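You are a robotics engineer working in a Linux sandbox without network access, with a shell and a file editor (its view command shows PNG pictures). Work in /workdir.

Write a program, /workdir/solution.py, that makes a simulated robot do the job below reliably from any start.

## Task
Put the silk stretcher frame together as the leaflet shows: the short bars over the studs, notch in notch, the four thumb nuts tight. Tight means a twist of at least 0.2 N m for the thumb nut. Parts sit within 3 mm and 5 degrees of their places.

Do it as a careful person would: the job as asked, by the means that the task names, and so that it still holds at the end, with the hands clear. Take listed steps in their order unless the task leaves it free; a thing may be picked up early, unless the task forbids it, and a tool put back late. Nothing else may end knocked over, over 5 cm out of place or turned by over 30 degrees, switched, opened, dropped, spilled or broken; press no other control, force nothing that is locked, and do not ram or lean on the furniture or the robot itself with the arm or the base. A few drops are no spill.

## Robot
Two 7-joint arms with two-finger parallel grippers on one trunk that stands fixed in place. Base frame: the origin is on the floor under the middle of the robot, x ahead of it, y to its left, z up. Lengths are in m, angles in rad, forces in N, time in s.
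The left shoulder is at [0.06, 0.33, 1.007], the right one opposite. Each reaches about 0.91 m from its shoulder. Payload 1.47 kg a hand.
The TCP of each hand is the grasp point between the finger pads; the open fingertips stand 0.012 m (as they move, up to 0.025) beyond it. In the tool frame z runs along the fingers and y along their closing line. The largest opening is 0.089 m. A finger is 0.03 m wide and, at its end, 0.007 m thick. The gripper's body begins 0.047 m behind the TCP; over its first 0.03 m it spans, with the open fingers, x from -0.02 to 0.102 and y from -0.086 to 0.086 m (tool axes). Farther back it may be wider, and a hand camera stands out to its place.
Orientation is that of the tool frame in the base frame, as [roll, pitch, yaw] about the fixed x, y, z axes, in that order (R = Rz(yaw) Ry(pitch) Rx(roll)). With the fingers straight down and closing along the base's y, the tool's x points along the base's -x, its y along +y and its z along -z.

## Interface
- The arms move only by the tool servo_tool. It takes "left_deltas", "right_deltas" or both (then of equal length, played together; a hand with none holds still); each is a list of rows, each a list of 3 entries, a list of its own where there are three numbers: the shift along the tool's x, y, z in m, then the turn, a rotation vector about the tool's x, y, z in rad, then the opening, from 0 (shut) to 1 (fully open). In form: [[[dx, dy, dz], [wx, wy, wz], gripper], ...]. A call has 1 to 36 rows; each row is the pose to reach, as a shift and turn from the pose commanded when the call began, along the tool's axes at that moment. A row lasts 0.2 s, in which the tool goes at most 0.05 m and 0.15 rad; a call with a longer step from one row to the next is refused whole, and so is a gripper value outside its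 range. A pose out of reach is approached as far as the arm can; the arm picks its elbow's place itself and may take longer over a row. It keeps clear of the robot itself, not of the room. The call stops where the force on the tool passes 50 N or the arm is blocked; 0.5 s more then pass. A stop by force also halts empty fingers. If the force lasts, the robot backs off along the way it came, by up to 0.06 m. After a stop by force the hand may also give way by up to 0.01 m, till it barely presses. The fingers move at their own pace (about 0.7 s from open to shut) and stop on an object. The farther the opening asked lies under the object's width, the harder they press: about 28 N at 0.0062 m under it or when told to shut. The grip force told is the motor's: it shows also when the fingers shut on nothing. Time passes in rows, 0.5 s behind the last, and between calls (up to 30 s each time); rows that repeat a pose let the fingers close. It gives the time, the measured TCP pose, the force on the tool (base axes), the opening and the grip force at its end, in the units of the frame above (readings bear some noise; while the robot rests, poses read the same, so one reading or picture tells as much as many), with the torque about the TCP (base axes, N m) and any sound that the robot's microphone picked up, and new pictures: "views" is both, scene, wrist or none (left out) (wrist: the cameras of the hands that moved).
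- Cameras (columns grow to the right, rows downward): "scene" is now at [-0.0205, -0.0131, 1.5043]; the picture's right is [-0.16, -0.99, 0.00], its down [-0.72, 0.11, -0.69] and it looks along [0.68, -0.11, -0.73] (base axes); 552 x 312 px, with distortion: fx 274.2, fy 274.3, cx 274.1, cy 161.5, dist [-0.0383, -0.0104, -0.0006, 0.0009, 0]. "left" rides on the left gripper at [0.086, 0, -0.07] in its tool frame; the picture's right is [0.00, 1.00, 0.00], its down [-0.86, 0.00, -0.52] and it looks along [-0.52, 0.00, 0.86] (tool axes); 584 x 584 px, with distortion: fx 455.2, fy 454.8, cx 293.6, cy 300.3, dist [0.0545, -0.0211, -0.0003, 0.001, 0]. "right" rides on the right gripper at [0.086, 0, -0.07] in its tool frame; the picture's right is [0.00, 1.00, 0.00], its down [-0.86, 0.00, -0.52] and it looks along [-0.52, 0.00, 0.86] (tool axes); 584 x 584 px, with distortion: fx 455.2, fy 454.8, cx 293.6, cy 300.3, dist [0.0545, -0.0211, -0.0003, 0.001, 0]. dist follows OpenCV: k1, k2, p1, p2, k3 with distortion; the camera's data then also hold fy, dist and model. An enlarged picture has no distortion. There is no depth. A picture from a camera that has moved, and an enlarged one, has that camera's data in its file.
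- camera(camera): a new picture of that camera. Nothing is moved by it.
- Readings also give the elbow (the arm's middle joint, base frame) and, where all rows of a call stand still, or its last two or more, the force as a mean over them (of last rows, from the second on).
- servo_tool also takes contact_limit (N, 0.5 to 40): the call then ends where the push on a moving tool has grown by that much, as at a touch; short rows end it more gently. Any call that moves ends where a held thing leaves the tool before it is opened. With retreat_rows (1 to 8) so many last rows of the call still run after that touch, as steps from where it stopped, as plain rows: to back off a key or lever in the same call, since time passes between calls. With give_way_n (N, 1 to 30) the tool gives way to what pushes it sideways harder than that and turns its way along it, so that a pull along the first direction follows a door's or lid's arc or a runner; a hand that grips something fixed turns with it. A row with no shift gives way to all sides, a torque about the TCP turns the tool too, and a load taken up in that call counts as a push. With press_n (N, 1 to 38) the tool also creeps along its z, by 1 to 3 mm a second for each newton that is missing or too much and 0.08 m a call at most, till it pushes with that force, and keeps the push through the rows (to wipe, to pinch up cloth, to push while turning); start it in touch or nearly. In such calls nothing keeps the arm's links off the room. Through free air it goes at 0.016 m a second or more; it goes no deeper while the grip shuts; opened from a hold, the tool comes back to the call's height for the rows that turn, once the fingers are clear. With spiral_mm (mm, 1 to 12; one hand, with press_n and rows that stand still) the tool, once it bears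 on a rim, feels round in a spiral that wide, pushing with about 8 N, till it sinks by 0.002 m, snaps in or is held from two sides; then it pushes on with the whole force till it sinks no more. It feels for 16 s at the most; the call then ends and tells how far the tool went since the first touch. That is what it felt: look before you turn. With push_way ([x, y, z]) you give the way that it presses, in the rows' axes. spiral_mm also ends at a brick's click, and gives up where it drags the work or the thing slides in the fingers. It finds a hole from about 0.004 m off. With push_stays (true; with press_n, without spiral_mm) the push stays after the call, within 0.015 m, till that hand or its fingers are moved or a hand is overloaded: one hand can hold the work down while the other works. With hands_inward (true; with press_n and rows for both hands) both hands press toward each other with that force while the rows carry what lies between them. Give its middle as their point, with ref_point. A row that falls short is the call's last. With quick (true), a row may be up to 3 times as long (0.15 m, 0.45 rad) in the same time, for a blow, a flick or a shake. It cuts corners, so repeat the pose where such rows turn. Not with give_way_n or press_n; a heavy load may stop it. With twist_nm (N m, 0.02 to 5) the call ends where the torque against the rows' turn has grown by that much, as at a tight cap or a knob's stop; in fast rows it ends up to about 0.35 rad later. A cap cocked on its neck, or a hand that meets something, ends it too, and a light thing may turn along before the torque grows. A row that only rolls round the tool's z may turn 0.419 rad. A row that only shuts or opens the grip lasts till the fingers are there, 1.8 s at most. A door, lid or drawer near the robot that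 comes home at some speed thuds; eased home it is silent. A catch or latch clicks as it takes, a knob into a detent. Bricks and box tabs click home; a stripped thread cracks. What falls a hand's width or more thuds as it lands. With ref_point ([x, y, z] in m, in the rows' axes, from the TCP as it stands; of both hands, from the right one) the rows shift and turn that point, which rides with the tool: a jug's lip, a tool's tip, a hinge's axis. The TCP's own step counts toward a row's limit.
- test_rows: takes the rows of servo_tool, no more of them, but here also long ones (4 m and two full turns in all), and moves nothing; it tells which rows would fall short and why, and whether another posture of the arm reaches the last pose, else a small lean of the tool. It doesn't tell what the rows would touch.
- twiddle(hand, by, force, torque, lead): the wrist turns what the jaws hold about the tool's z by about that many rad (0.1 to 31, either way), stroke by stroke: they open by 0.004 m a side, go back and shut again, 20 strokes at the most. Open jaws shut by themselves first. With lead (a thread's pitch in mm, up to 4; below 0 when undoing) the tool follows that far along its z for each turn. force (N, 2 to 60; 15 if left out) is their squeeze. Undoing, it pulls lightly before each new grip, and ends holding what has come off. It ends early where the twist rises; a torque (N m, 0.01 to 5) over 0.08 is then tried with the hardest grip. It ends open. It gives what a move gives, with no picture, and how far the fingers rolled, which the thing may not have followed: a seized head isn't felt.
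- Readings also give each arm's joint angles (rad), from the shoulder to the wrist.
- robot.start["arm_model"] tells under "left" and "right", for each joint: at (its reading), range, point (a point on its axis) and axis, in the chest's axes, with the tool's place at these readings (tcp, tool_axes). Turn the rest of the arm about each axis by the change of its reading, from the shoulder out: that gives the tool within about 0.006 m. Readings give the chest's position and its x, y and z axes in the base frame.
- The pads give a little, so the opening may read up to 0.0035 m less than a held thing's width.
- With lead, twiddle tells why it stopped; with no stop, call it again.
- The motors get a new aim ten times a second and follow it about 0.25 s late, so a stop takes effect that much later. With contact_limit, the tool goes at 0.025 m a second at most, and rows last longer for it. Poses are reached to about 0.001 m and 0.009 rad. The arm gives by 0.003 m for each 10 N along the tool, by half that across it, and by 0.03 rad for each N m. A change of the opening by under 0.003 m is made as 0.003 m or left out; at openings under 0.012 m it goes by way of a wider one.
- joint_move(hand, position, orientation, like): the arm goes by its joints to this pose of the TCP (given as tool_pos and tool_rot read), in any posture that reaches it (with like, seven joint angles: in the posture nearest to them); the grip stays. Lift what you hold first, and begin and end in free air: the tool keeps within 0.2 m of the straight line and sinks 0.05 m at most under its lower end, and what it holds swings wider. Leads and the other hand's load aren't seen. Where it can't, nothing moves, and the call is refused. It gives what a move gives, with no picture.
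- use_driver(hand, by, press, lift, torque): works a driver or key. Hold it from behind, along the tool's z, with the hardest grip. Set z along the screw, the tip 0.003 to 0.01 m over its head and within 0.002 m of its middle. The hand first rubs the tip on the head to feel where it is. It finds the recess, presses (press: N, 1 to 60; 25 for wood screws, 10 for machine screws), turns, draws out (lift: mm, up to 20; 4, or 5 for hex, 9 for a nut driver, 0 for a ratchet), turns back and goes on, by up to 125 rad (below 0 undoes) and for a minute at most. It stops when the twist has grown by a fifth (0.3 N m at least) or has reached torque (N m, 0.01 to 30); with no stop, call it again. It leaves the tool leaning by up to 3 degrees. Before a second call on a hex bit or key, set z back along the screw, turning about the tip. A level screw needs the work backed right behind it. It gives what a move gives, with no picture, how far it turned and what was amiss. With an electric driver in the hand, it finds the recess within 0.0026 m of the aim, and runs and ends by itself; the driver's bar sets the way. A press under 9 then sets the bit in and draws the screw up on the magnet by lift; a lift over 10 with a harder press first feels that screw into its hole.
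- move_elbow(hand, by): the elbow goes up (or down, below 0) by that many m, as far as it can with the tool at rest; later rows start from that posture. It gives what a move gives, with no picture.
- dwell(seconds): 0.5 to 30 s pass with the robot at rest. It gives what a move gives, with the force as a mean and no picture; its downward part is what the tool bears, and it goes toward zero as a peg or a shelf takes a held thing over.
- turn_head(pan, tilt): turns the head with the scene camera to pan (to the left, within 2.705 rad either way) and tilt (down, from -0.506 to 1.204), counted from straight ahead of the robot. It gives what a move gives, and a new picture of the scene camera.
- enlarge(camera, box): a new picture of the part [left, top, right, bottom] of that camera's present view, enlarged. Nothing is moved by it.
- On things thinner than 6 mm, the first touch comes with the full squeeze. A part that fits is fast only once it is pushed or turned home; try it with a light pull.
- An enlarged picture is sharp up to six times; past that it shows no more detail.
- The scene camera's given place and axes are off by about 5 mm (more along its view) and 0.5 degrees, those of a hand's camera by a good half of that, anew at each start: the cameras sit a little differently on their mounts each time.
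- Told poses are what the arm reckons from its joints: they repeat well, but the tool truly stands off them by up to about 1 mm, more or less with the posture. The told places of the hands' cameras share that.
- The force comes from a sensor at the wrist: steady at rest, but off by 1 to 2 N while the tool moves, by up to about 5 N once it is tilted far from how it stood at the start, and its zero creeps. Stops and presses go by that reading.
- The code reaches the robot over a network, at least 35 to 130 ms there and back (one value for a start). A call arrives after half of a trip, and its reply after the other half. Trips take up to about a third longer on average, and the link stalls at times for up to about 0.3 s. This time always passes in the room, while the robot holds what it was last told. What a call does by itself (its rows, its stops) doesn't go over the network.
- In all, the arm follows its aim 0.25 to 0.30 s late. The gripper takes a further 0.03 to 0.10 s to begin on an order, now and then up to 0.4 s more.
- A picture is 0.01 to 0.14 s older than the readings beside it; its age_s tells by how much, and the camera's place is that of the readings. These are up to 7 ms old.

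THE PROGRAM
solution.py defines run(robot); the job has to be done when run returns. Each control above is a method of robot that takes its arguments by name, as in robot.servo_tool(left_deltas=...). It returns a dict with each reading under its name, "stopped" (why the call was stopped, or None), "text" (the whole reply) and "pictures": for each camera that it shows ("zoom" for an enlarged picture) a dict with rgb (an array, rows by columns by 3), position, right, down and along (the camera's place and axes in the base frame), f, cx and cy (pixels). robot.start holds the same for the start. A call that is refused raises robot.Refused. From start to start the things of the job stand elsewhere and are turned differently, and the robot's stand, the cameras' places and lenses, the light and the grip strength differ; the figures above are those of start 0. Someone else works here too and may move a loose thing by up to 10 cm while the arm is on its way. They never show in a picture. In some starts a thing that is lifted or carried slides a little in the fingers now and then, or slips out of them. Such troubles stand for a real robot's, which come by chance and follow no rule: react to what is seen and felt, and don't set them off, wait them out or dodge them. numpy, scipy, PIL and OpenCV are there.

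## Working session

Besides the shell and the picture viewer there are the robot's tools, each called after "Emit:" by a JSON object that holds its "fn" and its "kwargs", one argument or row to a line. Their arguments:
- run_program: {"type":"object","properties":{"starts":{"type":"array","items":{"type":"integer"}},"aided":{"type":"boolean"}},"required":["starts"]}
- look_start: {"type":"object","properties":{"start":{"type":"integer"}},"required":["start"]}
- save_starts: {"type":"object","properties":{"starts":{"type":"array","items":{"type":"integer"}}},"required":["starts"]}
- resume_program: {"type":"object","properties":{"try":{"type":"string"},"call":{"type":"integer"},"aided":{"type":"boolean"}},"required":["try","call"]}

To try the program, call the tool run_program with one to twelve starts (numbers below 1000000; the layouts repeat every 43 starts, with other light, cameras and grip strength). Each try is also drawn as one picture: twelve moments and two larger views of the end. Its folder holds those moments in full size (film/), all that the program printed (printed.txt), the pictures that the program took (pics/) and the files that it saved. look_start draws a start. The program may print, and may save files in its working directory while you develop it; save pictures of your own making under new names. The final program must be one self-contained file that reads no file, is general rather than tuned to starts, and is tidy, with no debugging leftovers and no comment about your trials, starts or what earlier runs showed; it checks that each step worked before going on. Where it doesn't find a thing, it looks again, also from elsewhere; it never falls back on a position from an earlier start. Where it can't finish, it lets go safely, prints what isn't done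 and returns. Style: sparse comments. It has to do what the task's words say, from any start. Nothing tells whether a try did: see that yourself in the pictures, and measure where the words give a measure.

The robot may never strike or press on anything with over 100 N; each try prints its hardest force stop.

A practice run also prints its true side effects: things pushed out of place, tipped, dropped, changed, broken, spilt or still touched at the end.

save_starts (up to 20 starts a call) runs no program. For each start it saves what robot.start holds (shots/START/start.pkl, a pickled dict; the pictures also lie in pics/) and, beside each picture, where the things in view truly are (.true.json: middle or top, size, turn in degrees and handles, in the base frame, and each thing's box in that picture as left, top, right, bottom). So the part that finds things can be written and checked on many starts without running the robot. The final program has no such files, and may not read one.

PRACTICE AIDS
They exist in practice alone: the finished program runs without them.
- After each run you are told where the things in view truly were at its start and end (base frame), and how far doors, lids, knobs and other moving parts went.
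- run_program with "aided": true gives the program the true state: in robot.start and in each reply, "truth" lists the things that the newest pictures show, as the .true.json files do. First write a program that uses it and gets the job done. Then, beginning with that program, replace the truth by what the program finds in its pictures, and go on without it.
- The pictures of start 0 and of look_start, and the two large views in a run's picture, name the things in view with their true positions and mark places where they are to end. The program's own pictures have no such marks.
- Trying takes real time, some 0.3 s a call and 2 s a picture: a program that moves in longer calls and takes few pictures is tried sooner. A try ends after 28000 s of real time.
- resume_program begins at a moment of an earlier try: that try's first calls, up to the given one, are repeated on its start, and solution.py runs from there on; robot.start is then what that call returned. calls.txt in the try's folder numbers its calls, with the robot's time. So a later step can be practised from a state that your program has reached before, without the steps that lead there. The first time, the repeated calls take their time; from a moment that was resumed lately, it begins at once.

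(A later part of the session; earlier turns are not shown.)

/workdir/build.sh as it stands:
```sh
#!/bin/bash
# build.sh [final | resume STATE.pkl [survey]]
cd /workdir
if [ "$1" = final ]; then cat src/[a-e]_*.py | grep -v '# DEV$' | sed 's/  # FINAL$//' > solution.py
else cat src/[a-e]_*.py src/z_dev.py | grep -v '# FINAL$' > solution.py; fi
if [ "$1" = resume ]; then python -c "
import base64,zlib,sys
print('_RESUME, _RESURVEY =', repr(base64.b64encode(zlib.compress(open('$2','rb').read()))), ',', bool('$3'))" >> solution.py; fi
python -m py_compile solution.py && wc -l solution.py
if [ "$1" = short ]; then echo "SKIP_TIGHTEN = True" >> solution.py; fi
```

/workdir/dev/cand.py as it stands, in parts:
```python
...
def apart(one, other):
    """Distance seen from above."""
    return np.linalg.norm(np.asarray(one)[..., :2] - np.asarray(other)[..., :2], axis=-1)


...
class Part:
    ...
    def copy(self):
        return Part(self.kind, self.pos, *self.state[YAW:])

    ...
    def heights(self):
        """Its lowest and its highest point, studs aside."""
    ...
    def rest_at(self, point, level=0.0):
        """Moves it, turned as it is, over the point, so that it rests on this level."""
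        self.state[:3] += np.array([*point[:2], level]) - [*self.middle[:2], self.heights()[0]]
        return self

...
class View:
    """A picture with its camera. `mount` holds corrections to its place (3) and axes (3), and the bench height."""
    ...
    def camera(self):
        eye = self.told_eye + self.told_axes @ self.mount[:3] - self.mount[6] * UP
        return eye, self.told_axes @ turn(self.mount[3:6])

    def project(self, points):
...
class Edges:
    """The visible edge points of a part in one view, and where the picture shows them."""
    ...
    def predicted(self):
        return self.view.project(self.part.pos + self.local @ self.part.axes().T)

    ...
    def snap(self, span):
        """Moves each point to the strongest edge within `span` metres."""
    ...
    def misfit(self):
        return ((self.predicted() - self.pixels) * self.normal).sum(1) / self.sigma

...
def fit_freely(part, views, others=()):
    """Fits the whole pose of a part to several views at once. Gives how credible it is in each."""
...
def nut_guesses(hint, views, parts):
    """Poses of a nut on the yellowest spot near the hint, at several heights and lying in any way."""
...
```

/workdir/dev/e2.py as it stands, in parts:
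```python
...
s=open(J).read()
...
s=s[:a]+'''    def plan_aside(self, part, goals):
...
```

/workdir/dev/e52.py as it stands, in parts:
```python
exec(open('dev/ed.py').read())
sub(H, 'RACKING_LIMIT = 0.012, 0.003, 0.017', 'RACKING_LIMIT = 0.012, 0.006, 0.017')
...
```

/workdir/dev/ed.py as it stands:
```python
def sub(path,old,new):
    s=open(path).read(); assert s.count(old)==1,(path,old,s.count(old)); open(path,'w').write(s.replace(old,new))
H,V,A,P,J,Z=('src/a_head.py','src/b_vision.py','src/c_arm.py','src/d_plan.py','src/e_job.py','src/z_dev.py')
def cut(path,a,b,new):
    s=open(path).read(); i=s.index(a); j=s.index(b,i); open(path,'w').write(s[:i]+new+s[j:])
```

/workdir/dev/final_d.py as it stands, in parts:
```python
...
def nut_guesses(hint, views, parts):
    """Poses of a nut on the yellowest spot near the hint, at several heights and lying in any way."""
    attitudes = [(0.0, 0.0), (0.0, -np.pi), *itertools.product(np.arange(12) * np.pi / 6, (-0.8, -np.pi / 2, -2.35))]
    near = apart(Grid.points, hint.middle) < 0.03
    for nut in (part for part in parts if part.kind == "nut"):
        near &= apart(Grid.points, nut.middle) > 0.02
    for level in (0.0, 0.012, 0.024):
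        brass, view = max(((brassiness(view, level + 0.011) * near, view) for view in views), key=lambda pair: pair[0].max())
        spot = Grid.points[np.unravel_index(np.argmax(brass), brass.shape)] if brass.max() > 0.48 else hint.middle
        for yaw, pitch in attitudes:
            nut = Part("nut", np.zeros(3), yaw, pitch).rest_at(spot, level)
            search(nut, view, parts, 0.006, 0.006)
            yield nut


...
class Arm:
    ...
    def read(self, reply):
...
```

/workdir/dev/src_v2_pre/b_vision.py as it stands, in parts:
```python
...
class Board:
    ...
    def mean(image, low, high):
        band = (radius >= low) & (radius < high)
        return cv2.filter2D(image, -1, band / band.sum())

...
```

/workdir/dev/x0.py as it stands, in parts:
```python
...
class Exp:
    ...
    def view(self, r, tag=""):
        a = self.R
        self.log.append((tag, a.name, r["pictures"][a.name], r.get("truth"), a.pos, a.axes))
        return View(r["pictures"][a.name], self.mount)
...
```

Emit:
{"fn": "run_program", "kwargs": {
  "starts": [8032,4076,9064,9107]
}}

```text
start 8032: the program ran to its end; ended at 481 s after 266 calls; force stops 0; side effects: none; picture: runs/059_start8032/film.png
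truly, at the start (base frame, m): long frame bar middle [0.467, -0.217, 0.914], turned -86.0 degrees; long frame bar middle [0.569, -0.137, 0.914], turned -90.0 degrees; short frame bar middle [0.631, -0.089, 0.909], turned -93.0 degrees; short frame bar middle [0.547, -0.461, 0.909], turned -5.0 degrees; thumb nut middle [0.52, 0.073, 0.907], turned -110.0 degrees; thumb nut middle [0.618, 0.136, 0.907], turned -74.0 degrees; thumb nut middle [0.646, -0.328, 0.907], turned -128.0 degrees
truly, at the end (base frame, m): long frame bar middle [0.455, -0.108, 0.914], turned -90.0 degrees; long frame bar middle [0.586, -0.11, 0.914], turned -90.0 degrees; short frame bar middle [0.521, 0.006, 0.909], turned 0.0 degrees; short frame bar middle [0.52, -0.224, 0.909], turned 0.0 degrees; thumb nut middle [0.585, -0.225, 0.931], turned 128.0 degrees; thumb nut middle [0.455, 0.007, 0.931], turned -23.0 degrees; thumb nut middle [0.586, 0.005, 0.931], turned -141.0 degrees; thumb nut middle [0.455, -0.223, 0.931], turned -4.0 degrees
Setback: injected drop of a far nut.
The frame is together and its four thumb nuts are tight.

start 4076: the program ran to its end; ended at 517 s after 271 calls; force stops 0; side effects: none; picture: runs/059_start4076/film.png
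truly, at the start (base frame, m): long frame bar middle [0.467, -0.217, 0.914], turned -86.0 degrees; long frame bar middle [0.569, -0.137, 0.914], turned -90.0 degrees; short frame bar middle [0.631, -0.089, 0.909], turned -93.0 degrees; short frame bar middle [0.547, -0.461, 0.909], turned -5.0 degrees; thumb nut middle [0.52, 0.073, 0.907], turned -110.0 degrees; thumb nut middle [0.765, -0.53, 0.907], turned 58.0 degrees; thumb nut middle [0.618, 0.136, 0.907], turned -74.0 degrees; thumb nut middle [0.646, -0.328, 0.907], turned -128.0 degrees
truly, at the end (base frame, m): long frame bar middle [0.456, -0.121, 0.914], turned -90.0 degrees; long frame bar middle [0.586, -0.121, 0.914], turned -90.0 degrees; short frame bar middle [0.52, -0.007, 0.909], turned 0.0 degrees; short frame bar middle [0.521, -0.237, 0.909], turned 0.0 degrees; thumb nut middle [0.586, -0.236, 0.931], turned 128.0 degrees; thumb nut middle [0.455, -0.006, 0.931], turned 36.0 degrees; thumb nut middle [0.586, -0.006, 0.931], turned -142.0 degrees; thumb nut middle [0.456, -0.236, 0.931], turned 8.0 degrees
Setback: injected drop of a far nut.
Setback: the thumb nut slipped out of the fingers.
The frame is together and its four thumb nuts are tight.

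start 9064: the program ran to its end; ended at 730 s after 373 calls; force stops 0; side effects: none; picture: runs/059_start9064/film.png
truly, at the start (base frame, m): long frame bar middle [0.467, -0.217, 0.914], turned -86.0 degrees; long frame bar middle [0.569, -0.137, 0.914], turned -90.0 degrees; short frame bar middle [0.631, -0.089, 0.909], turned -93.0 degrees; short frame bar middle [0.547, -0.461, 0.909], turned -5.0 degrees; thumb nut middle [0.52, 0.073, 0.907], turned -110.0 degrees; thumb nut middle [0.765, -0.53, 0.907], turned 58.0 degrees; thumb nut middle [0.618, 0.136, 0.907], turned -74.0 degrees; thumb nut middle [0.646, -0.328, 0.907], turned -128.0 degrees
truly, at the end (base frame, m): long frame bar middle [0.452, -0.121, 0.914], turned -89.0 degrees; long frame bar middle [0.582, -0.122, 0.914], turned -89.0 degrees; short frame bar middle [0.515, -0.007, 0.909], turned 0.0 degrees; short frame bar middle [0.519, -0.237, 0.909], turned 0.0 degrees; thumb nut middle [0.584, -0.237, 0.931], turned 128.0 degrees; thumb nut middle [0.45, -0.006, 0.931], turned 169.0 degrees; thumb nut middle [0.58, -0.007, 0.931], turned -142.0 degrees; thumb nut middle [0.455, -0.236, 0.931], turned 178.0 degrees
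Setback: the short bar slipped out of the fingers.
Setback: the thumb nut slipped out of the fingers.
Setback: injected drop of a far nut.
Setback: a thumb nut is not where it should be.
The frame is together and its four thumb nuts are tight.

start 9107: the program ran to its end; ended at 494 s after 269 calls; force stops 0; side effects: none; picture: runs/059_start9107/film.png
truly, at the start (base frame, m): long frame bar middle [0.467, -0.217, 0.914], turned -86.0 degrees; long frame bar middle [0.569, -0.137, 0.914], turned -90.0 degrees; short frame bar middle [0.631, -0.089, 0.909], turned -93.0 degrees; short frame bar middle [0.547, -0.461, 0.909], turned -5.0 degrees; thumb nut middle [0.52, 0.073, 0.907], turned -110.0 degrees; thumb nut middle [0.618, 0.136, 0.907], turned -74.0 degrees; thumb nut middle [0.646, -0.328, 0.907], turned -128.0 degrees
truly, at the end (base frame, m): long frame bar middle [0.454, -0.108, 0.914], turned -90.0 degrees; long frame bar middle [0.584, -0.111, 0.914], turned -90.0 degrees; short frame bar middle [0.519, 0.006, 0.909], turned -1.0 degrees; short frame bar middle [0.518, -0.224, 0.909], turned -1.0 degrees; thumb nut middle [0.583, -0.226, 0.931], turned 128.0 degrees; thumb nut middle [0.454, 0.007, 0.931], turned 21.0 degrees; thumb nut middle [0.584, 0.004, 0.931], turned -135.0 degrees; thumb nut middle [0.453, -0.223, 0.931], turned -3.0 degrees
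Setback: a long bar is not where it should be.
Setback: injected drop of a far nut.
The frame is together and its four thumb nuts are tight.
```

```bash
cd /workdir; for s in 8032 4076 9064 9107; do echo == $s; awk '/lean 0.[246]|lean -0/{p=1} p' runs/059_start$s/notes.txt | grep -E "take|closed|SETBACK|made out|FAULT|put|SOUND|STOPPED|LOW|inward" | cut -c1-170 | head -30; done; grep -B8 -A3 "SETBACK a long" runs/059_start9107/notes.txt | cut -c1-200; grep -B6 -A1 "SETBACK a thumb nut is not" runs/059_start9064/notes.txt | cut -c1-200
```

```text
== 8032
 342.5 c198 take right nut [ 764.46 -527.37    0.  ] -> [ 633. -480.    0.] cost 10.7 shift -0.009077796086040592 lean 0.65 space 0.292
 363.9 c206 closed right nut w 26.9 28.0 [-0.3  -0.58  0.39] [-0.27  0.6  -0.09  1.52  0.76  0.59 -1.14]
 363.9 c207 inward nut [ 764.09 -528.74    9.95] [-9.24 -3.83  0.  ] 0.024 -> 0.031
 366.8 c209 FAULT far [ 754.96 -533.06   47.   3403.63    0.      0.  ]
 369.6 c211 SETBACK injected drop of a far nut
 412.2 c229 made out nut [ 754.29 -530.98    0.7     0.     -4.02    3.31] 0.00520615252102444 1.0
 412.2 c229 take right nut [ 754.25 -531.01    0.  ] -> [ 633. -480.    0.] cost 7.8 shift -0.009077796086040592 lean 0.65 space 0.282
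 421.5 c231 LOW right [0.299, -0.456, 1.132] [-0.466, 0.958, -0.096, 0.709, 0.731, 1.499, -1.632] [0.7414, -0.538, 0.9779]
 425.1 c233 LOW right [0.308, -0.4609, 1.1071] [-0.471, 1.051, -0.086, 0.595, 0.726, 1.51, -1.611] [0.7513, -0.539, 0.9611]
 430.2 c235 closed right nut w 26.9 28.0 [ 0.65 -0.64  0.39] [-0.46  1.03 -0.09  0.72  0.73  1.43 -1.67]
 430.2 c236 inward nut [ 755.46 -532.03    9.98] [-10.   0.   0.] 0.031 -> 0.034
 443.0 c242 put 0.5
 445.6 c244 take right nut [ 633.43 -480.1     0.  ] -> [454.42   7.39  23.5 ] cost 0.0 shift 0 lean 0.0 space 0.197
 452.8 c249 closed right nut w 26.4 28.4 [ 0.05 -0.03  0.  ] [-0.55  0.47  0.37  1.56 -0.18  1.15  0.38]
== 4076
 326.1 c180 take right nut [ 765.93 -530.22    0.  ] -> [ 635. -480.    0.] cost 10.7 shift -0.009077796086040592 lean 0.65 space 0.283
 337.4 c185 closed right nut w 26.8 20.7 [-0.49 -0.67  0.66] [ 0.23  0.77 -0.84  1.47  1.29  0.89 -1.34]
 337.4 c186 inward nut [ 764.67 -529.93    9.76] [-13.86  -5.74   0.  ] 0.022 -> 0.033
 340.5 c188 FAULT far [ 749.83 -535.71   46.89 3405.21   -0.      0.  ]
 343.4 c190 SETBACK injected drop of a far nut
 391.9 c211 made out nut [ 750.01 -535.68    0.04    0.    -12.18    3.59] 0.012700245917602593 1.0
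 391.9 c211 take right nut [ 749.89 -535.71    0.  ] -> [ 635. -480.    0.] cost 6.4 shift -0.009077796086040592 lean 0.65 space 0.280
 407.7 c216 closed right nut w 26.4 21.5 [0.64 0.02 0.15] [ 0.04  0.57 -0.42  1.64  0.91  0.48 -0.97]
 407.7 c218 STOPPED stopped in row 5 (right hand): the held thing left the tool; the commanded pose is now the measured one
 409.2 c218 SETBACK the thumb nut slipped out of the fingers
 453.2 c237 made out nut [ 749.27 -536.12    0.66    0.     -8.38    0.49] 0.008390655432740677 1.0
 453.2 c237 take right nut [ 749.19 -536.12    0.  ] -> [ 635. -480.    0.] cost 6.2 shift -0.009077796086040592 lean 0.65 space 0.280
 469.0 c242 closed right nut w 25.2 20.7 [ 0.13 -0.25 -0.32] [ 0.33  0.7  -0.83  1.62  1.22  0.65 -1.1 ]
 479.1 c248 put 0.2
 481.9 c250 take right nut [ 634.93 -479.98    0.  ] -> [456.34  -7.57  23.5 ] cost 0.0 shift 0 lean 0.0 space 0.184
 489.5 c255 closed right nut w 26.8 20.7 [ 0.08 -0.85  0.69] [ 0.1   0.49 -0.45  1.54  0.22  1.16  0.13]
== 9064
 447.5 c248 take right nut [ 760.1  -532.19    0.  ] -> [ 633. -480.    0.] cost 10.7 shift -0.009077796086040592 lean 0.65 space 0.281
 458.3 c253 closed right nut w 26.8 27.2 [ 0.27 -0.16  0.88] [ 0.09  0.68 -0.6   1.49  1.12  0.77 -1.29]
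 458.3 c254 inward nut [ 763.62 -531.25   10.1 ] [-18.48  -7.65   0.  ] 0.020 -> 0.033
 461.4 c256 FAULT far [ 745.14 -539.17   48.   3399.63    0.      0.  ]
 464.2 c258 SETBACK injected drop of a far nut
 505.8 c276 made out nut [  751.32  -497.9      8.23  1570.8  -1270.03  -230.94] 1.2782541514572756 0.5660232542280415
 505.8 c276 take right nut [ 751.32 -497.9    11.2 ] -> [ 603.   -440.57   10.79] cost 46.7 shift -0.009077796086040592 lean 0.65 space 0.252
 519.5 c279 SETBACK a thumb nut is not where it should be
 558.4 c296 made out None None None 0.55
 617.1 c319 made out nut [  750.73  -507.16    17.2      0.   -3145.62    -2.7 ] 3.136744706397067 0.6436237373737373
 617.1 c319 take right nut [ 750.77 -507.13   15.  ] -> [ 603.   -459.76   16.16] cost 14.8 shift -0.004 lean -0.2 space 0.255
 617.1 c320 LOW right [0.315, -0.3941, 1.146] [-0.155, 0.925, -0.473, 0.709, 0.562, 1.501, 1.894] [0.7379, -0.5194, 0.9787]
 631.3 c324 closed right nut w 26.4 27.7 [-0.13 -0.29  0.25] [-0.1   0.93 -0.47  0.85  0.57  1.37  1.87]
 631.3 c324 inward nut [ 752.42 -503.54    5.  ] [-28.28 -28.28   0.  ] -0.002 -> 0.036
 650.6 c330 put -1.6
 660.6 c337 made out nut [  603.46  -462.87    11.99  4712.39 -1586.89     5.83] 1.5868913670852756 0.9822695035460993
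 660.6 c337 take right nut [ 603.46 -462.87   13.2 ] -> [ 603.   -450.71    0.57] cost 4.0 shift -0.004 lean -0.35 space 0.161
 672.5 c342 closed right nut w 24.8 28.1 [-0.24  0.28  0.97] [-0.06  0.29 -0.02  1.81 -0.4   1.04 -1.45]
 681.7 c346 put -0.0
 690.2 c352 made out nut [ 603.44 -450.58   -0.82    0.    -18.87   -8.36] 0.020642855778808825 0.9114583333333334
 690.2 c352 take right nut [ 603.25 -450.49    0.  ] -> [451.08  -7.04  23.5 ] cost 0.0 shift 0 lean 0.0 space 0.150
 704.5 c357 closed right nut w 26.8 27.9 [ 0.13 -0.28  0.04] [-0.26  0.31  0.05  1.75 -0.02  1.08  0.06]
== 9107
 363.5 c204 take right nut [ 764.19 -531.8     0.  ] -> [ 633. -480.    0.] cost 10.8 shift -0.009077796086040592 lean 0.65 space 0.294
 384.2 c212 closed right nut w 26.8 27.8 [0.41 0.1  0.08] [-0.28  0.6  -0.07  1.52  0.74  0.59 -1.13]
 384.2 c213 inward nut [ 764.26 -529.6     9.85] [-3.83 -9.24  0.  ] 0.020 -> 0.030
 386.9 c215 FAULT far [ 760.5  -538.44   46.1  3403.95    1.      0.  ]
 389.7 c217 SETBACK injected drop of a far nut
 431.5 c235 made out nut [ 761.37 -538.59   -0.2     0.     -8.47    6.26] 0.010533303745421864 1.0
 431.5 c235 take right nut [ 761.29 -538.65    0.  ] -> [ 633. -480.    0.] cost 8.1 shift -0.009077796086040592 lean 0.65 space 0.299
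 447.6 c240 closed right nut w 26.4 27.9 [0.66 0.26 0.17] [-0.11  0.57 -0.24  1.61  0.76  0.44 -0.88]
 457.6 c246 put 1.3
 460.2 c248 take right nut [ 633.56 -480.36    0.  ] -> [453.81   5.3   23.5 ] cost 0.0 shift 0 lean 0.0 space 0.194
 467.2 c253 closed right nut w 25.2 27.9 [ 0.2  -0.28 -0.12] [-0.3   0.45  0.05  1.55 -0.02  1.15  0.28]
  89.6 c44 inward short [630.15 -88.68   8.98] [-13.86   5.74   0.  ] 0.062 -> 0.075
  96.4 c48 pic v017
  96.4 c48 expect short [0.13 0.16 0.18 0.9  4.   0.  ] 0.95/0.86/-/-/1.00/1.00
  96.4 c48 expect short [0.13 0.04 0.   0.93 0.   0.  ] 0.95/0.86/-/-/1.00/1.00
 101.2 c50 put 0.1
 103.8 c52 take right long [ 568.51 -138.12    0.  ] -> [ 583. -110.    0.] cost 0.1 shift 0 lean 0.0 space 0.068
 107.8 c55 pic v018
 107.8 c55 expect long [-3.13  0.03  0.    0.87  0.    0.  ] 0.68/0.81/-/0.00/-/0.00
 107.8 c55 SETBACK a long bar is not where it should be
 110.6 c57 mark
 113.6 c59 pic v019
 116.0 c61 pic v020
 505.8 c276 survey 4 8 s[519, -238, 0, 3132, 0, 0] l[452, -122, 0, 4722, 0, 0] l[581, -123, 0, 4719, 0, 0] n[584, -239, 24, 4821, 0, 0] n[580, -9, 24, 4068, 0, 0] s[515, -8, 0, 3133, 0, 0] n[455, -237
 505.8 c276 mark
 505.8 c276 mark
 505.8 c276 take right nut [ 751.32 -497.9    11.2 ] -> [ 603.   -440.57   10.79] cost 46.7 shift -0.009077796086040592 lean 0.65 space 0.252
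 519.5 c279 pic v075
 519.5 c279 expect nut [3.15 4.09 0.   0.   0.   0.  ] 0.28/-
 519.5 c279 SETBACK a thumb nut is not where it should be
 522.3 c281 mark
```

```bash
cd /workdir && sed -n 1,60p runs/059_start9107/notes.txt | grep -E "survey" | cut -c1-260; sed -n 60,90p runs/059_start9107/notes.txt | grep -E "survey" | cut -c1-260; grep -n "pic" runs/059_start9064/notes.txt | awk '$2>490 && $2<640' | head -30; python - <<'E'
import cv2, numpy as np
fs=['runs/059_start9107/v018.png']+[f'runs/059_start9064/v{n:03d}.png' for n in (73,74,75,88,89)]
ims=[cv2.imread(f) for f in fs]
cv2.imwrite('dev/x.png',np.vstack([np.hstack(ims[:3]),np.hstack(ims[3:])]))
E
```

```text
  68.3 c35 survey 4 8 l[569, -138, 0, 1562, 0, 0] s[546, -462, 0, -99, 0, 0] s[630, -90, 0, 1508, 0, 0] l[467, -218, 0, -1496, 0, 0] n[520, 72, 0, -213, 0, 0] n[618, 135, 0, 0, 0, 0] n[646, -329, 0, 0, 0, 0] n[764, -532, 0, 0, 0, 0]
 149.4 c75 survey 4 8 s[546, -462, 0, -99, 0, 0] s[454, 181, 0, 4717, 0, 0] l[467, -218, 0, -1496, 0, 0] n[520, 72, 0, -213, 0, 0] n[618, 135, 0, 0, 0, 0] n[646, -329, 0, 0, 0, 0] n[764, -532, 0, 0, 0, 0] l[566, -48, 0, 1564, 0, 0]
229: 503.6 c274 pic v073
230: 505.8 c276 pic v074
236: 519.5 c279 pic v075
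240: 527.7 c283 pic v076
241: 530.1 c285 pic v077
242: 539.4 c288 pic v078
243: 541.8 c290 pic v079
244: 556.2 c294 pic v080
245: 558.4 c296 pic v081
248: 569.3 c299 pic v082
249: 571.6 c301 pic v083
250: 583.4 c305 pic v084
251: 596.0 c309 pic v085
252: 598.3 c311 pic v086
253: 610.0 c315 pic v087
254: 614.9 c317 pic v088
255: 617.1 c319 pic v089
262: 626.3 c321 pic v090
```

View /workdir/dev/x.png

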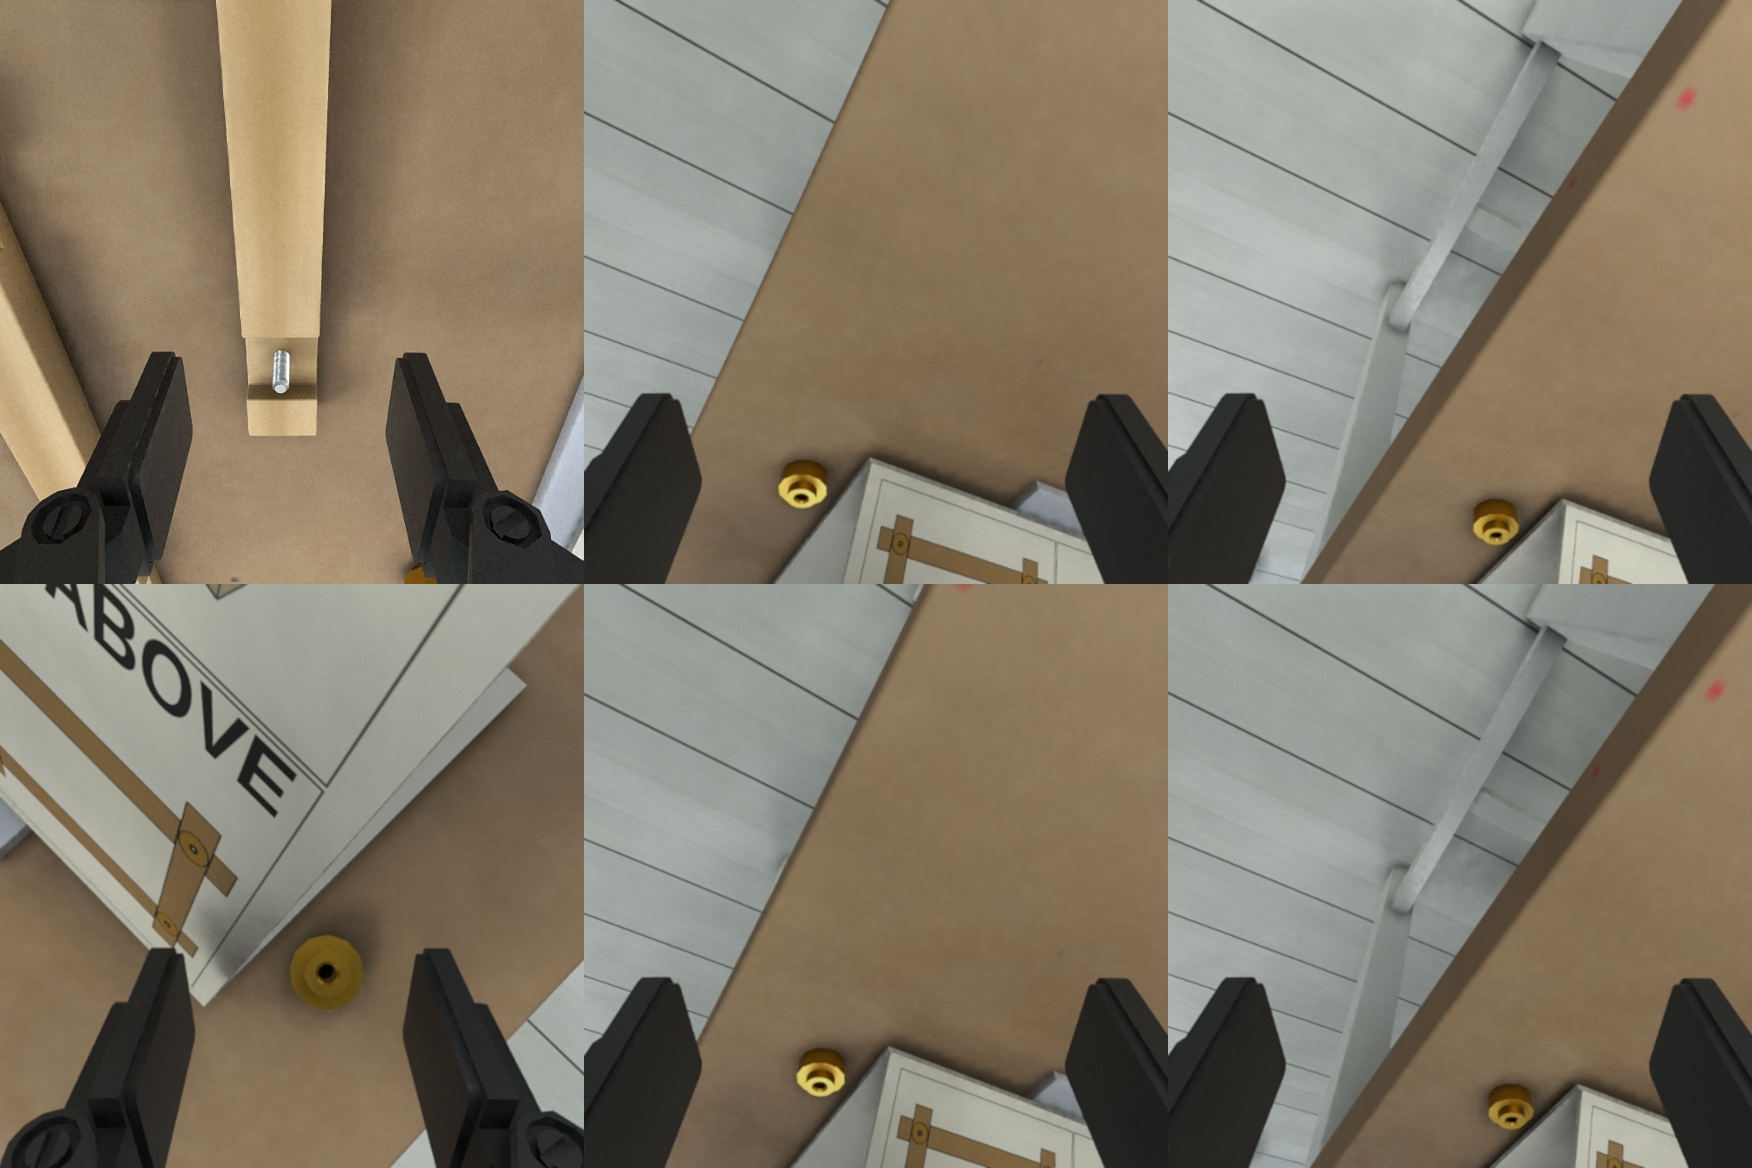

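```bash
cd /workdir && cat > dev/t30.py <<'E'
import sys, pickle, numpy as np, cv2
sys.path.insert(0,'dev')
import cand as S
np.set_printoptions(precision=2, suppress=True, linewidth=200)
def load(run, n):
    d=pickle.load(open(f'runs/{run}/v{n:03d}.pkl','rb')); d['rgb']=cv2.imread(f'runs/{run}/v{n:03d}.png')[...,::-1]
    v=S.View(d,d['mount'].copy()); parts=[S.Part(k,s[:3],*s[3:]) for k,s in d['parts']]
    return d,v,parts
def shares(e): return "/".join("-" if s is None else f"{s:.2f}" for s in map(e.support, range(3)))
if __name__=='__main__':
    tiles=[]
    for pair in ((73,74),(80,81),(88,89)):
        L=[load('059_start9064',n) for n in pair]; views=[l[1] for l in L]
        hint=S.Part('nut',[0.751,-0.505,0])
        res=[]
        for g in S.nut_guesses(hint,views,[]):
            s0=g.state.copy(); sc=S.fit_freely(g,views,[]); res.append((np.mean(sc),s0,g))
        for sc,s0,g in sorted(res,key=lambda r:-r[0])[:3]+res[1:2]: print(pair,f'{sc:.2f}',s0*1e3,g.state*1e3,f'{g.tilt:.2f}',[shares(S.Edges(g,v).snap(0.0008)) for v in views])
        g=S.Part('nut',[0,0,0],0,-np.pi).rest_at([0.7515,-0.505]); print('  true',S.fit_freely(g,views),g.state*1e3,[shares(S.Edges(g,v).snap(0.0008)) for v in views])
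        for (d,v,_) in L:
            e=S.Edges(g,v).snap(0.0008); c=v.project(g.middle[None])[0].astype(int)
            im=cv2.copyMakeBorder(np.ascontiguousarray(d['rgb'][...,::-1]),50,50,50,50,0)[c[1]+10:c[1]+90,c[0]+10:c[0]+90]
            im=cv2.resize(im,None,fx=7,fy=7,interpolation=cv2.INTER_CUBIC)
            for p,ok in zip(e.predicted(),e.found&(abs(e.misfit())<3)): cv2.circle(im,tuple(((p-c+40.5)*7).astype(int)),2,(0,255,0) if ok else (0,0,255),-1)
            tiles.append(im)
    cv2.imwrite('dev/x.png',np.vstack([np.hstack(tiles[0::2]),np.hstack(tiles[1::2])]))
E
python dev/t30.py
```

```text
(73, 74) 0.78 [  751.11  -511.2     19.93     0.   -2350.       0.  ] [  763.67  -504.5     10.86     0.   -2317.69   -51.32] 2.32 ['0.66/-/1.00', '0.57/-/1.00']
(73, 74) 0.75 [ 736.83 -510.      5.99 3141.59 -800.      0.  ] [ 744.24 -505.87    0.32 3141.59 -949.32  126.56] 0.96 ['0.64/-/1.00', '0.51/0.00/0.83']
(73, 74) 0.70 [  750.6   -515.2     19.93  5759.59 -2350.       0.  ] [  757.77  -508.63    14.84  5759.59 -2542.98   -50.75] 2.54 ['0.60/-/0.83', '0.61/-/0.75']
(73, 74) 0.47 [  741.6   -512.4     15.       0.   -3141.59     0.  ] [  750.56  -506.19     8.       0.   -3162.84    44.36] 3.09 ['0.54/0.40/0.45', '0.65/0.30/0.68']
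  true [0.9597222222222221, 0.8583333333333334] [  752.61  -505.04    15.46     0.   -3177.78   -19.61] ['0.98/0.90/0.95', '0.88/0.75/1.00']
(80, 81) 0.77 [  752.31  -512.      19.93     0.   -2350.       0.  ] [  765.03  -503.71    10.27     0.   -2302.94   -33.3 ] 2.30 ['0.72/-/1.00', '0.51/-/1.00']
(80, 81) 0.74 [ 745.2  -517.97    5.99 4712.39 -800.      0.  ] [ 756.4  -510.3    -4.14 4712.39 -715.35   -6.09] 0.72 ['0.60/-/1.00', '0.53/-/0.71']
(80, 81) 0.68 [  750.76  -514.52    19.93  5759.59 -2350.       0.  ] [  759.89  -507.62    13.55  5759.59 -2550.55   -62.96] 2.55 ['0.57/-/0.83', '0.57/-/0.83']
(80, 81) 0.42 [  742.8   -513.2     15.       0.   -3141.59     0.  ] [  751.46  -506.18     7.19     0.   -3086.61    85.34] 3.04 ['0.50/0.30/0.57', '0.69/0.35/0.73']
  true [0.9666666666666667, 0.8319444444444445] [  753.96  -504.42    14.94     0.   -3180.91   -21.9 ] ['0.96/0.95/1.00', '0.85/0.60/1.00']
(88, 89) 0.79 [  752.31  -512.      19.93     0.   -2350.       0.  ] [  766.71  -503.15     8.64     0.   -2293.2    -18.88] 2.29 ['0.72/-/0.96', '0.51/-/1.00']
(88, 89) 0.76 [  748.16  -504.8     19.93  1047.2  -2350.       0.  ] [  758.59  -497.76    11.32  1047.2  -2258.83   -60.54] 2.26 ['0.60/-/0.79', '0.55/-/1.00']
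(88, 89) 0.74 [ 745.2  -519.17    5.99 4712.39 -800.      0.  ] [ 755.57 -510.88   -4.05 4712.39 -713.01  -45.72] 0.71 ['0.60/-/1.00', '0.51/-/0.75']
(88, 89) 0.46 [  742.8   -513.2     15.       0.   -3141.59     0.  ] [  748.8   -508.22    10.79     0.   -3289.62    25.2 ] 2.99 ['0.46/0.60/0.43', '0.60/0.30/0.62']
  true [0.9224747474747476, 0.7628787878787878] [  754.09  -504.61    14.49     0.   -3188.07   -19.64] ['1.00/0.90/0.91', '0.85/0.55/0.86']
```

View /workdir/dev/x.png

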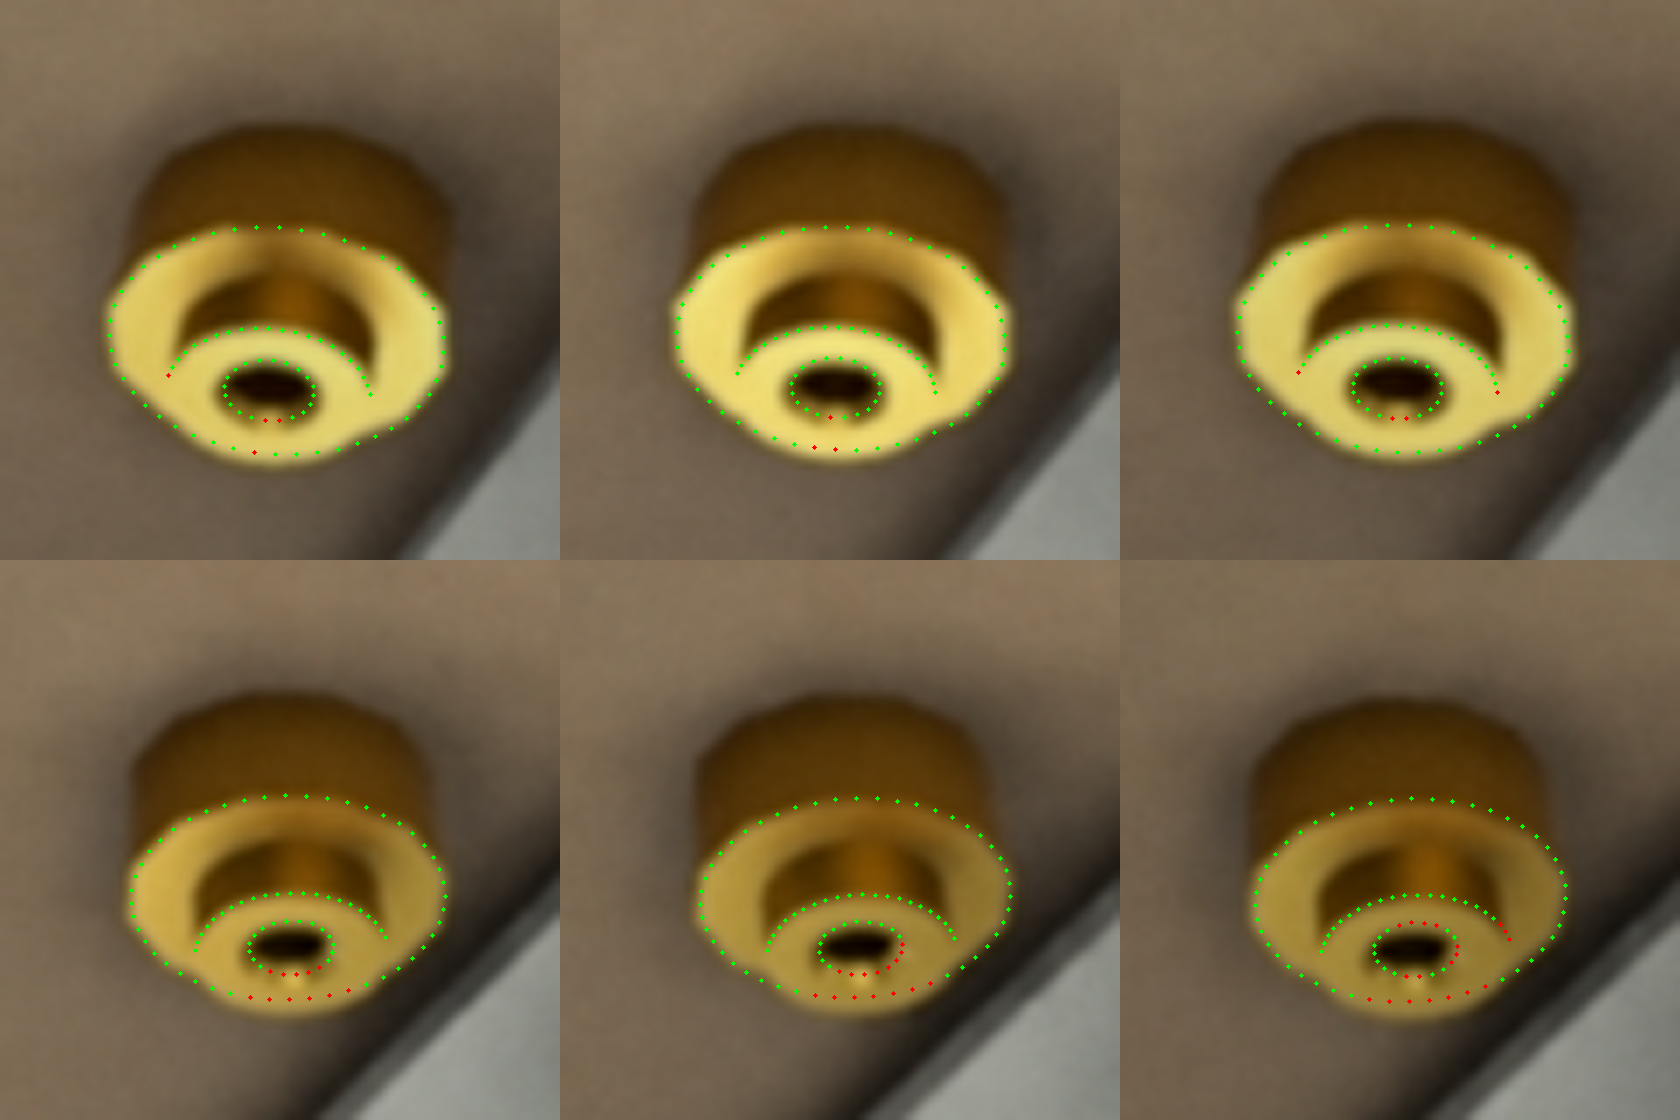

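```bash
cd /workdir && cat > dev/t31.py <<'E'
import sys, pickle, glob, re, os, numpy as np, cv2, itertools, time
sys.path.insert(0,'dev')
import cand as S
from t30 import load
from multiprocessing import Pool
def cases():
    for f in sorted(glob.glob('runs/0[3-5]*/notes.txt')):
        pics=[]
        for line in open(f):
            m=re.search(r' pic v(\d+)',line)
            if m: pics.append(int(m.group(1)))
            m=re.search(r'made out nut \[(.*?)\]',line)
            if m and len(pics)>1:
                st=np.array(m.group(1).split(),float)/1e3
                if len(st)==6: yield f.split('/')[1],tuple(pics[-2:]),st
_search=S.search
def one(c):
    run,pair,st=c
    try: L=[load(run,n) for n in pair]
    except Exception as e: return None
    views=[l[1] for l in L]
    mid=S.Part('nut',st[:3],*st[3:]).middle
    hint=S.Part('nut',mid*[1,1,0]); parts=[p for p in L[1][2] if not (p.kind=='nut' and S.apart(p.middle,mid)<0.02)]
    if len(parts)>7: parts=[p for p in parts if p.kind!='nut']
    out=[]
    for mode in (0,1):
        def search(part,view,others,along,across,swing=0.0):
            eye=view.camera()[0]; slant=S.apart(eye,part.pos)/eye[2]
            r=0.006 if mode==0 else max(0.006,0.012*slant)
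            return _search(part,view,others,r,r)
        S.search=search
        best,bs=None,0.55
        for part in S.nut_guesses(hint,views,parts):
            sc=np.mean(S.fit_freely(part,views,parts))
            if sc>bs and part.heights()[0]>-0.004: best,bs=part,sc
        out.append((bs,best and best.middle,best and best.tilt))
    eye=views[0].camera()[0]
    return run,pair,S.apart(eye,mid)/eye[2],out
if __name__=='__main__':
    cs=list(cases()); print(len(cs)); t=time.time()
    cs=cs[-150:]
    with Pool(os.cpu_count()) as p: R=[r for r in p.map(one,cs,1) if r]
    pickle.dump(R,open('dev/t31.pkl','wb'))
    same=0
    for run,pair,slant,((s0,m0,t0),(s1,m1,t1)) in R:
        if m0 is not None and m1 is not None and np.linalg.norm(m0-m1)<0.003 and abs(t0-t1)<0.3: same+=1; continue
        print(run,pair,f'slant {slant:.2f}',f'old {s0:.2f}',m0 if m0 is None else np.round(m0*1e3),t0 and round(t0,2),f'new {s1:.2f}',m1 if m1 is None else np.round(m1*1e3),t1 and round(t1,2))
    print('same',same,'of',len(R),time.time()-t)
E
OMP_NUM_THREADS=1 timeout 560 python dev/t31.py
```

```text
155
032_start30 (110, 111) slant 0.62 old 0.55 None None new 0.55 None None
032_start30 (119, 120) slant 0.64 old 0.55 None None new 0.55 None None
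058_start8032 (66, 67) slant 1.29 old 0.78 [ 768. -522.   14.] 1.16 new 0.65 [ 774. -527.   10.] 2.53
059_start9064 (73, 74) slant 1.28 old 0.57 [ 749. -507.   11.] 1.28 new 0.91 [ 753. -505.    5.] 3.1
059_start9064 (88, 89) slant 1.30 old 0.64 [ 751. -507.    7.] 3.14 new 0.85 [ 755. -504.    5.] 3.09
same 145 of 150 484.91605257987976
```

```bash
cd /workdir && python - <<'E'
exec(open('dev/ed.py').read())
sub(V,'''        for yaw, pitch in attitudes:
            nut = Part("nut", np.zeros(3), yaw, pitch).rest_at(spot, level)
            search(nut, view, parts, 0.006, 0.006)
''','''        # Seen at a slant, the yellowest spot is on the nut's near side.
        eye = view.camera()[0]
        reach = np.clip(0.012 * apart(eye, spot) / eye[2], 0.006, 0.02)
        for yaw, pitch in attitudes:
            nut = Part("nut", np.zeros(3), yaw, pitch).rest_at(spot, level)
            search(nut, view, parts, reach, reach)
''')
E
./build.sh final && cp solution.py dev/final_e.py && rm -rf dev/src_v12 && cp -r src dev/src_v12 && grep -nE "note\(|dev_|DEV|FINAL|pickle|open\(|SKIP|FORCE_PULL|truth" solution.py; python -m pyflakes solution.py 2>&1 | head; diff dev/final_d.py solution.py
```

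```text
1884 solution.py
python3.13: No module named pyflakes
703a704,706
>         # Seen at a slant, the yellowest spot is on the nut's near side.
>         eye = view.camera()[0]
>         reach = np.clip(0.012 * apart(eye, spot) / eye[2], 0.006, 0.02)
706c709
<             search(nut, view, parts, 0.006, 0.006)
---
>             search(nut, view, parts, reach, reach)
934a938
> REACH_LEANS, ANY_YAW = (0.0, 0.25, 0.45, 0.65), np.arange(24) * np.pi / 12
951c955
<     spare = 0.003 if part.kind != "nut" else 0.005 if part.tilt < 0.2 else 0.0015
---
>     spare = 0.003 if part.kind != "nut" or lean > 0 else 0.005 if part.tilt < 0.2 else 0.0015
1025c1029
<             yaws = np.arange(24) * np.pi / 12 if any_way else (part.yaw, part.yaw + np.pi)
---
>             yaws = ANY_YAW if any_way else (part.yaw, part.yaw + np.pi)
1043,1044c1047
<             pick = self.stance(arm, part, shift, lean, without(parts, part), yaws)
<             cost = pick.cost + (500 if part.kind == "nut" else 25) * abs(shift) + 5 * abs(lean)
---
>             cost = (500 if part.kind == "nut" else 25) * abs(shift) + 5 * abs(lean)
1046c1049,1053
<             plans.append(Plan(cost, part, None, arm, shift, lean, pick, None))
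---
>             if part.kind == "nut" and lean > 0:
>                 # Only the low corners of leaning fingers get down to a nut.
>                 shift -= 0.015 * np.sin(lean)
>             pick = self.stance(arm, part, shift, lean, without(parts, part), yaws)
>             plans.append(Plan(cost + pick.cost, part, None, arm, shift, lean, pick, None))
1091c1098
<         picks = self.picks(part, parts, (0.0, 0.25, 0.45))
---
>         picks = self.picks(part, parts, REACH_LEANS)
1113c1120,1122
<         options += [(plan._replace(cost=plan.cost + 30), 0.0) for plan in self.picks(nut, parts)[:2]]
---
>         # Where it cannot be tipped, it is only brought elsewhere, if need be gripped from any side.
>         for penalty, yaws in ((30, None), (34, ANY_YAW)):
>             options += [(plan._replace(cost=plan.cost + penalty), plan.lean) for plan in self.picks(nut, parts, REACH_LEANS, yaws=yaws)[:2]]
1282a1292,1295
>     def look_from(self, arm, pos, yaw, lean=0.0):
>         self.travel(arm, pos, yaw, lean)
>         return arm.look()
> 
1290,1291c1303
<                     self.travel(arm, pos, arm.yaw_for(pos, arm.side * wrist))
<                     views.append(arm.look())
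---
>                     views.append(self.look_from(arm, pos, arm.yaw_for(pos, arm.side * wrist)))
1327c1339
<         """Looks closely, from two sides, at a place where a part may lie."""
---
>         """Looks closely, from two sides, at a place where a part may lie. From a far one the hand stands back."""
1330,1339c1342,1349
<         yaw = arm.yaw_for(hint.pos, np.copysign(2.4, arm.wrist_angle(arm.pos, arm.yaw)))
<         back, aside, height = (0.02, 0.035, 0.11) if hint.kind == "nut" else (0.065, 0.06, 0.2)
<         views = []
<         for way in (1, -1):
<             pos = hint.pos - back * heading(yaw) + way * aside * heading(hint.yaw + np.pi / 2) + height * UP
<             pos[0] = min(pos[0], self.board.front + 0.24)
<             pos -= 1.5 * max(0.0, 0.015 - arm.spare_reach(pos)) * heading(arm.bearing(pos))
<             self.travel(arm, pos, yaw)
<             views.append(arm.look())
<         return make_out(hint, views, others)
---
>         wrist = np.copysign(2.4, arm.wrist_angle(arm.pos, arm.yaw))
>         least, aside, height = (0.02, 0.035, 0.11) if hint.kind == "nut" else (0.065, 0.06, 0.2)
>         yaws = [arm.yaw_for(hint.pos, way * wrist) for way in (1, -1)]
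>         for back, yaw in itertools.product(np.arange(least, 0.3, 0.02), yaws):
>             places = [hint.pos - back * heading(yaw) + way * aside * heading(hint.yaw + np.pi / 2) + height * UP for way in (1, -1)]
>             if all(pos[0] < self.board.front + 0.24 and arm.spare_reach(pos) > 0.012 for pos in places):
>                 return make_out(hint, [self.look_from(arm, pos, yaw) for pos in places], others)
>         return None
1359,1362c1369,1370
<         views = []
<         for wrist, lean in ((2.2, 0.0), (0.8, 0.0), (0.0, 0.5), (-0.8, 0.0), (-2.2, 0.0)):
<             self.travel(arm, spot, arm.yaw_for(spot, way * wrist), lean)
<             views.append(arm.look())
---
>         views = [self.look_from(arm, spot, arm.yaw_for(spot, way * wrist), lean)
>                  for wrist, lean in ((2.2, 0.0), (0.8, 0.0), (0.0, 0.5), (-0.8, 0.0), (-2.2, 0.0))]
1403,1404c1411
<         self.travel(arm, *self.site.viewpoint)
<         view = arm.look()
---
>         view = self.look_from(arm, *self.site.viewpoint)
```

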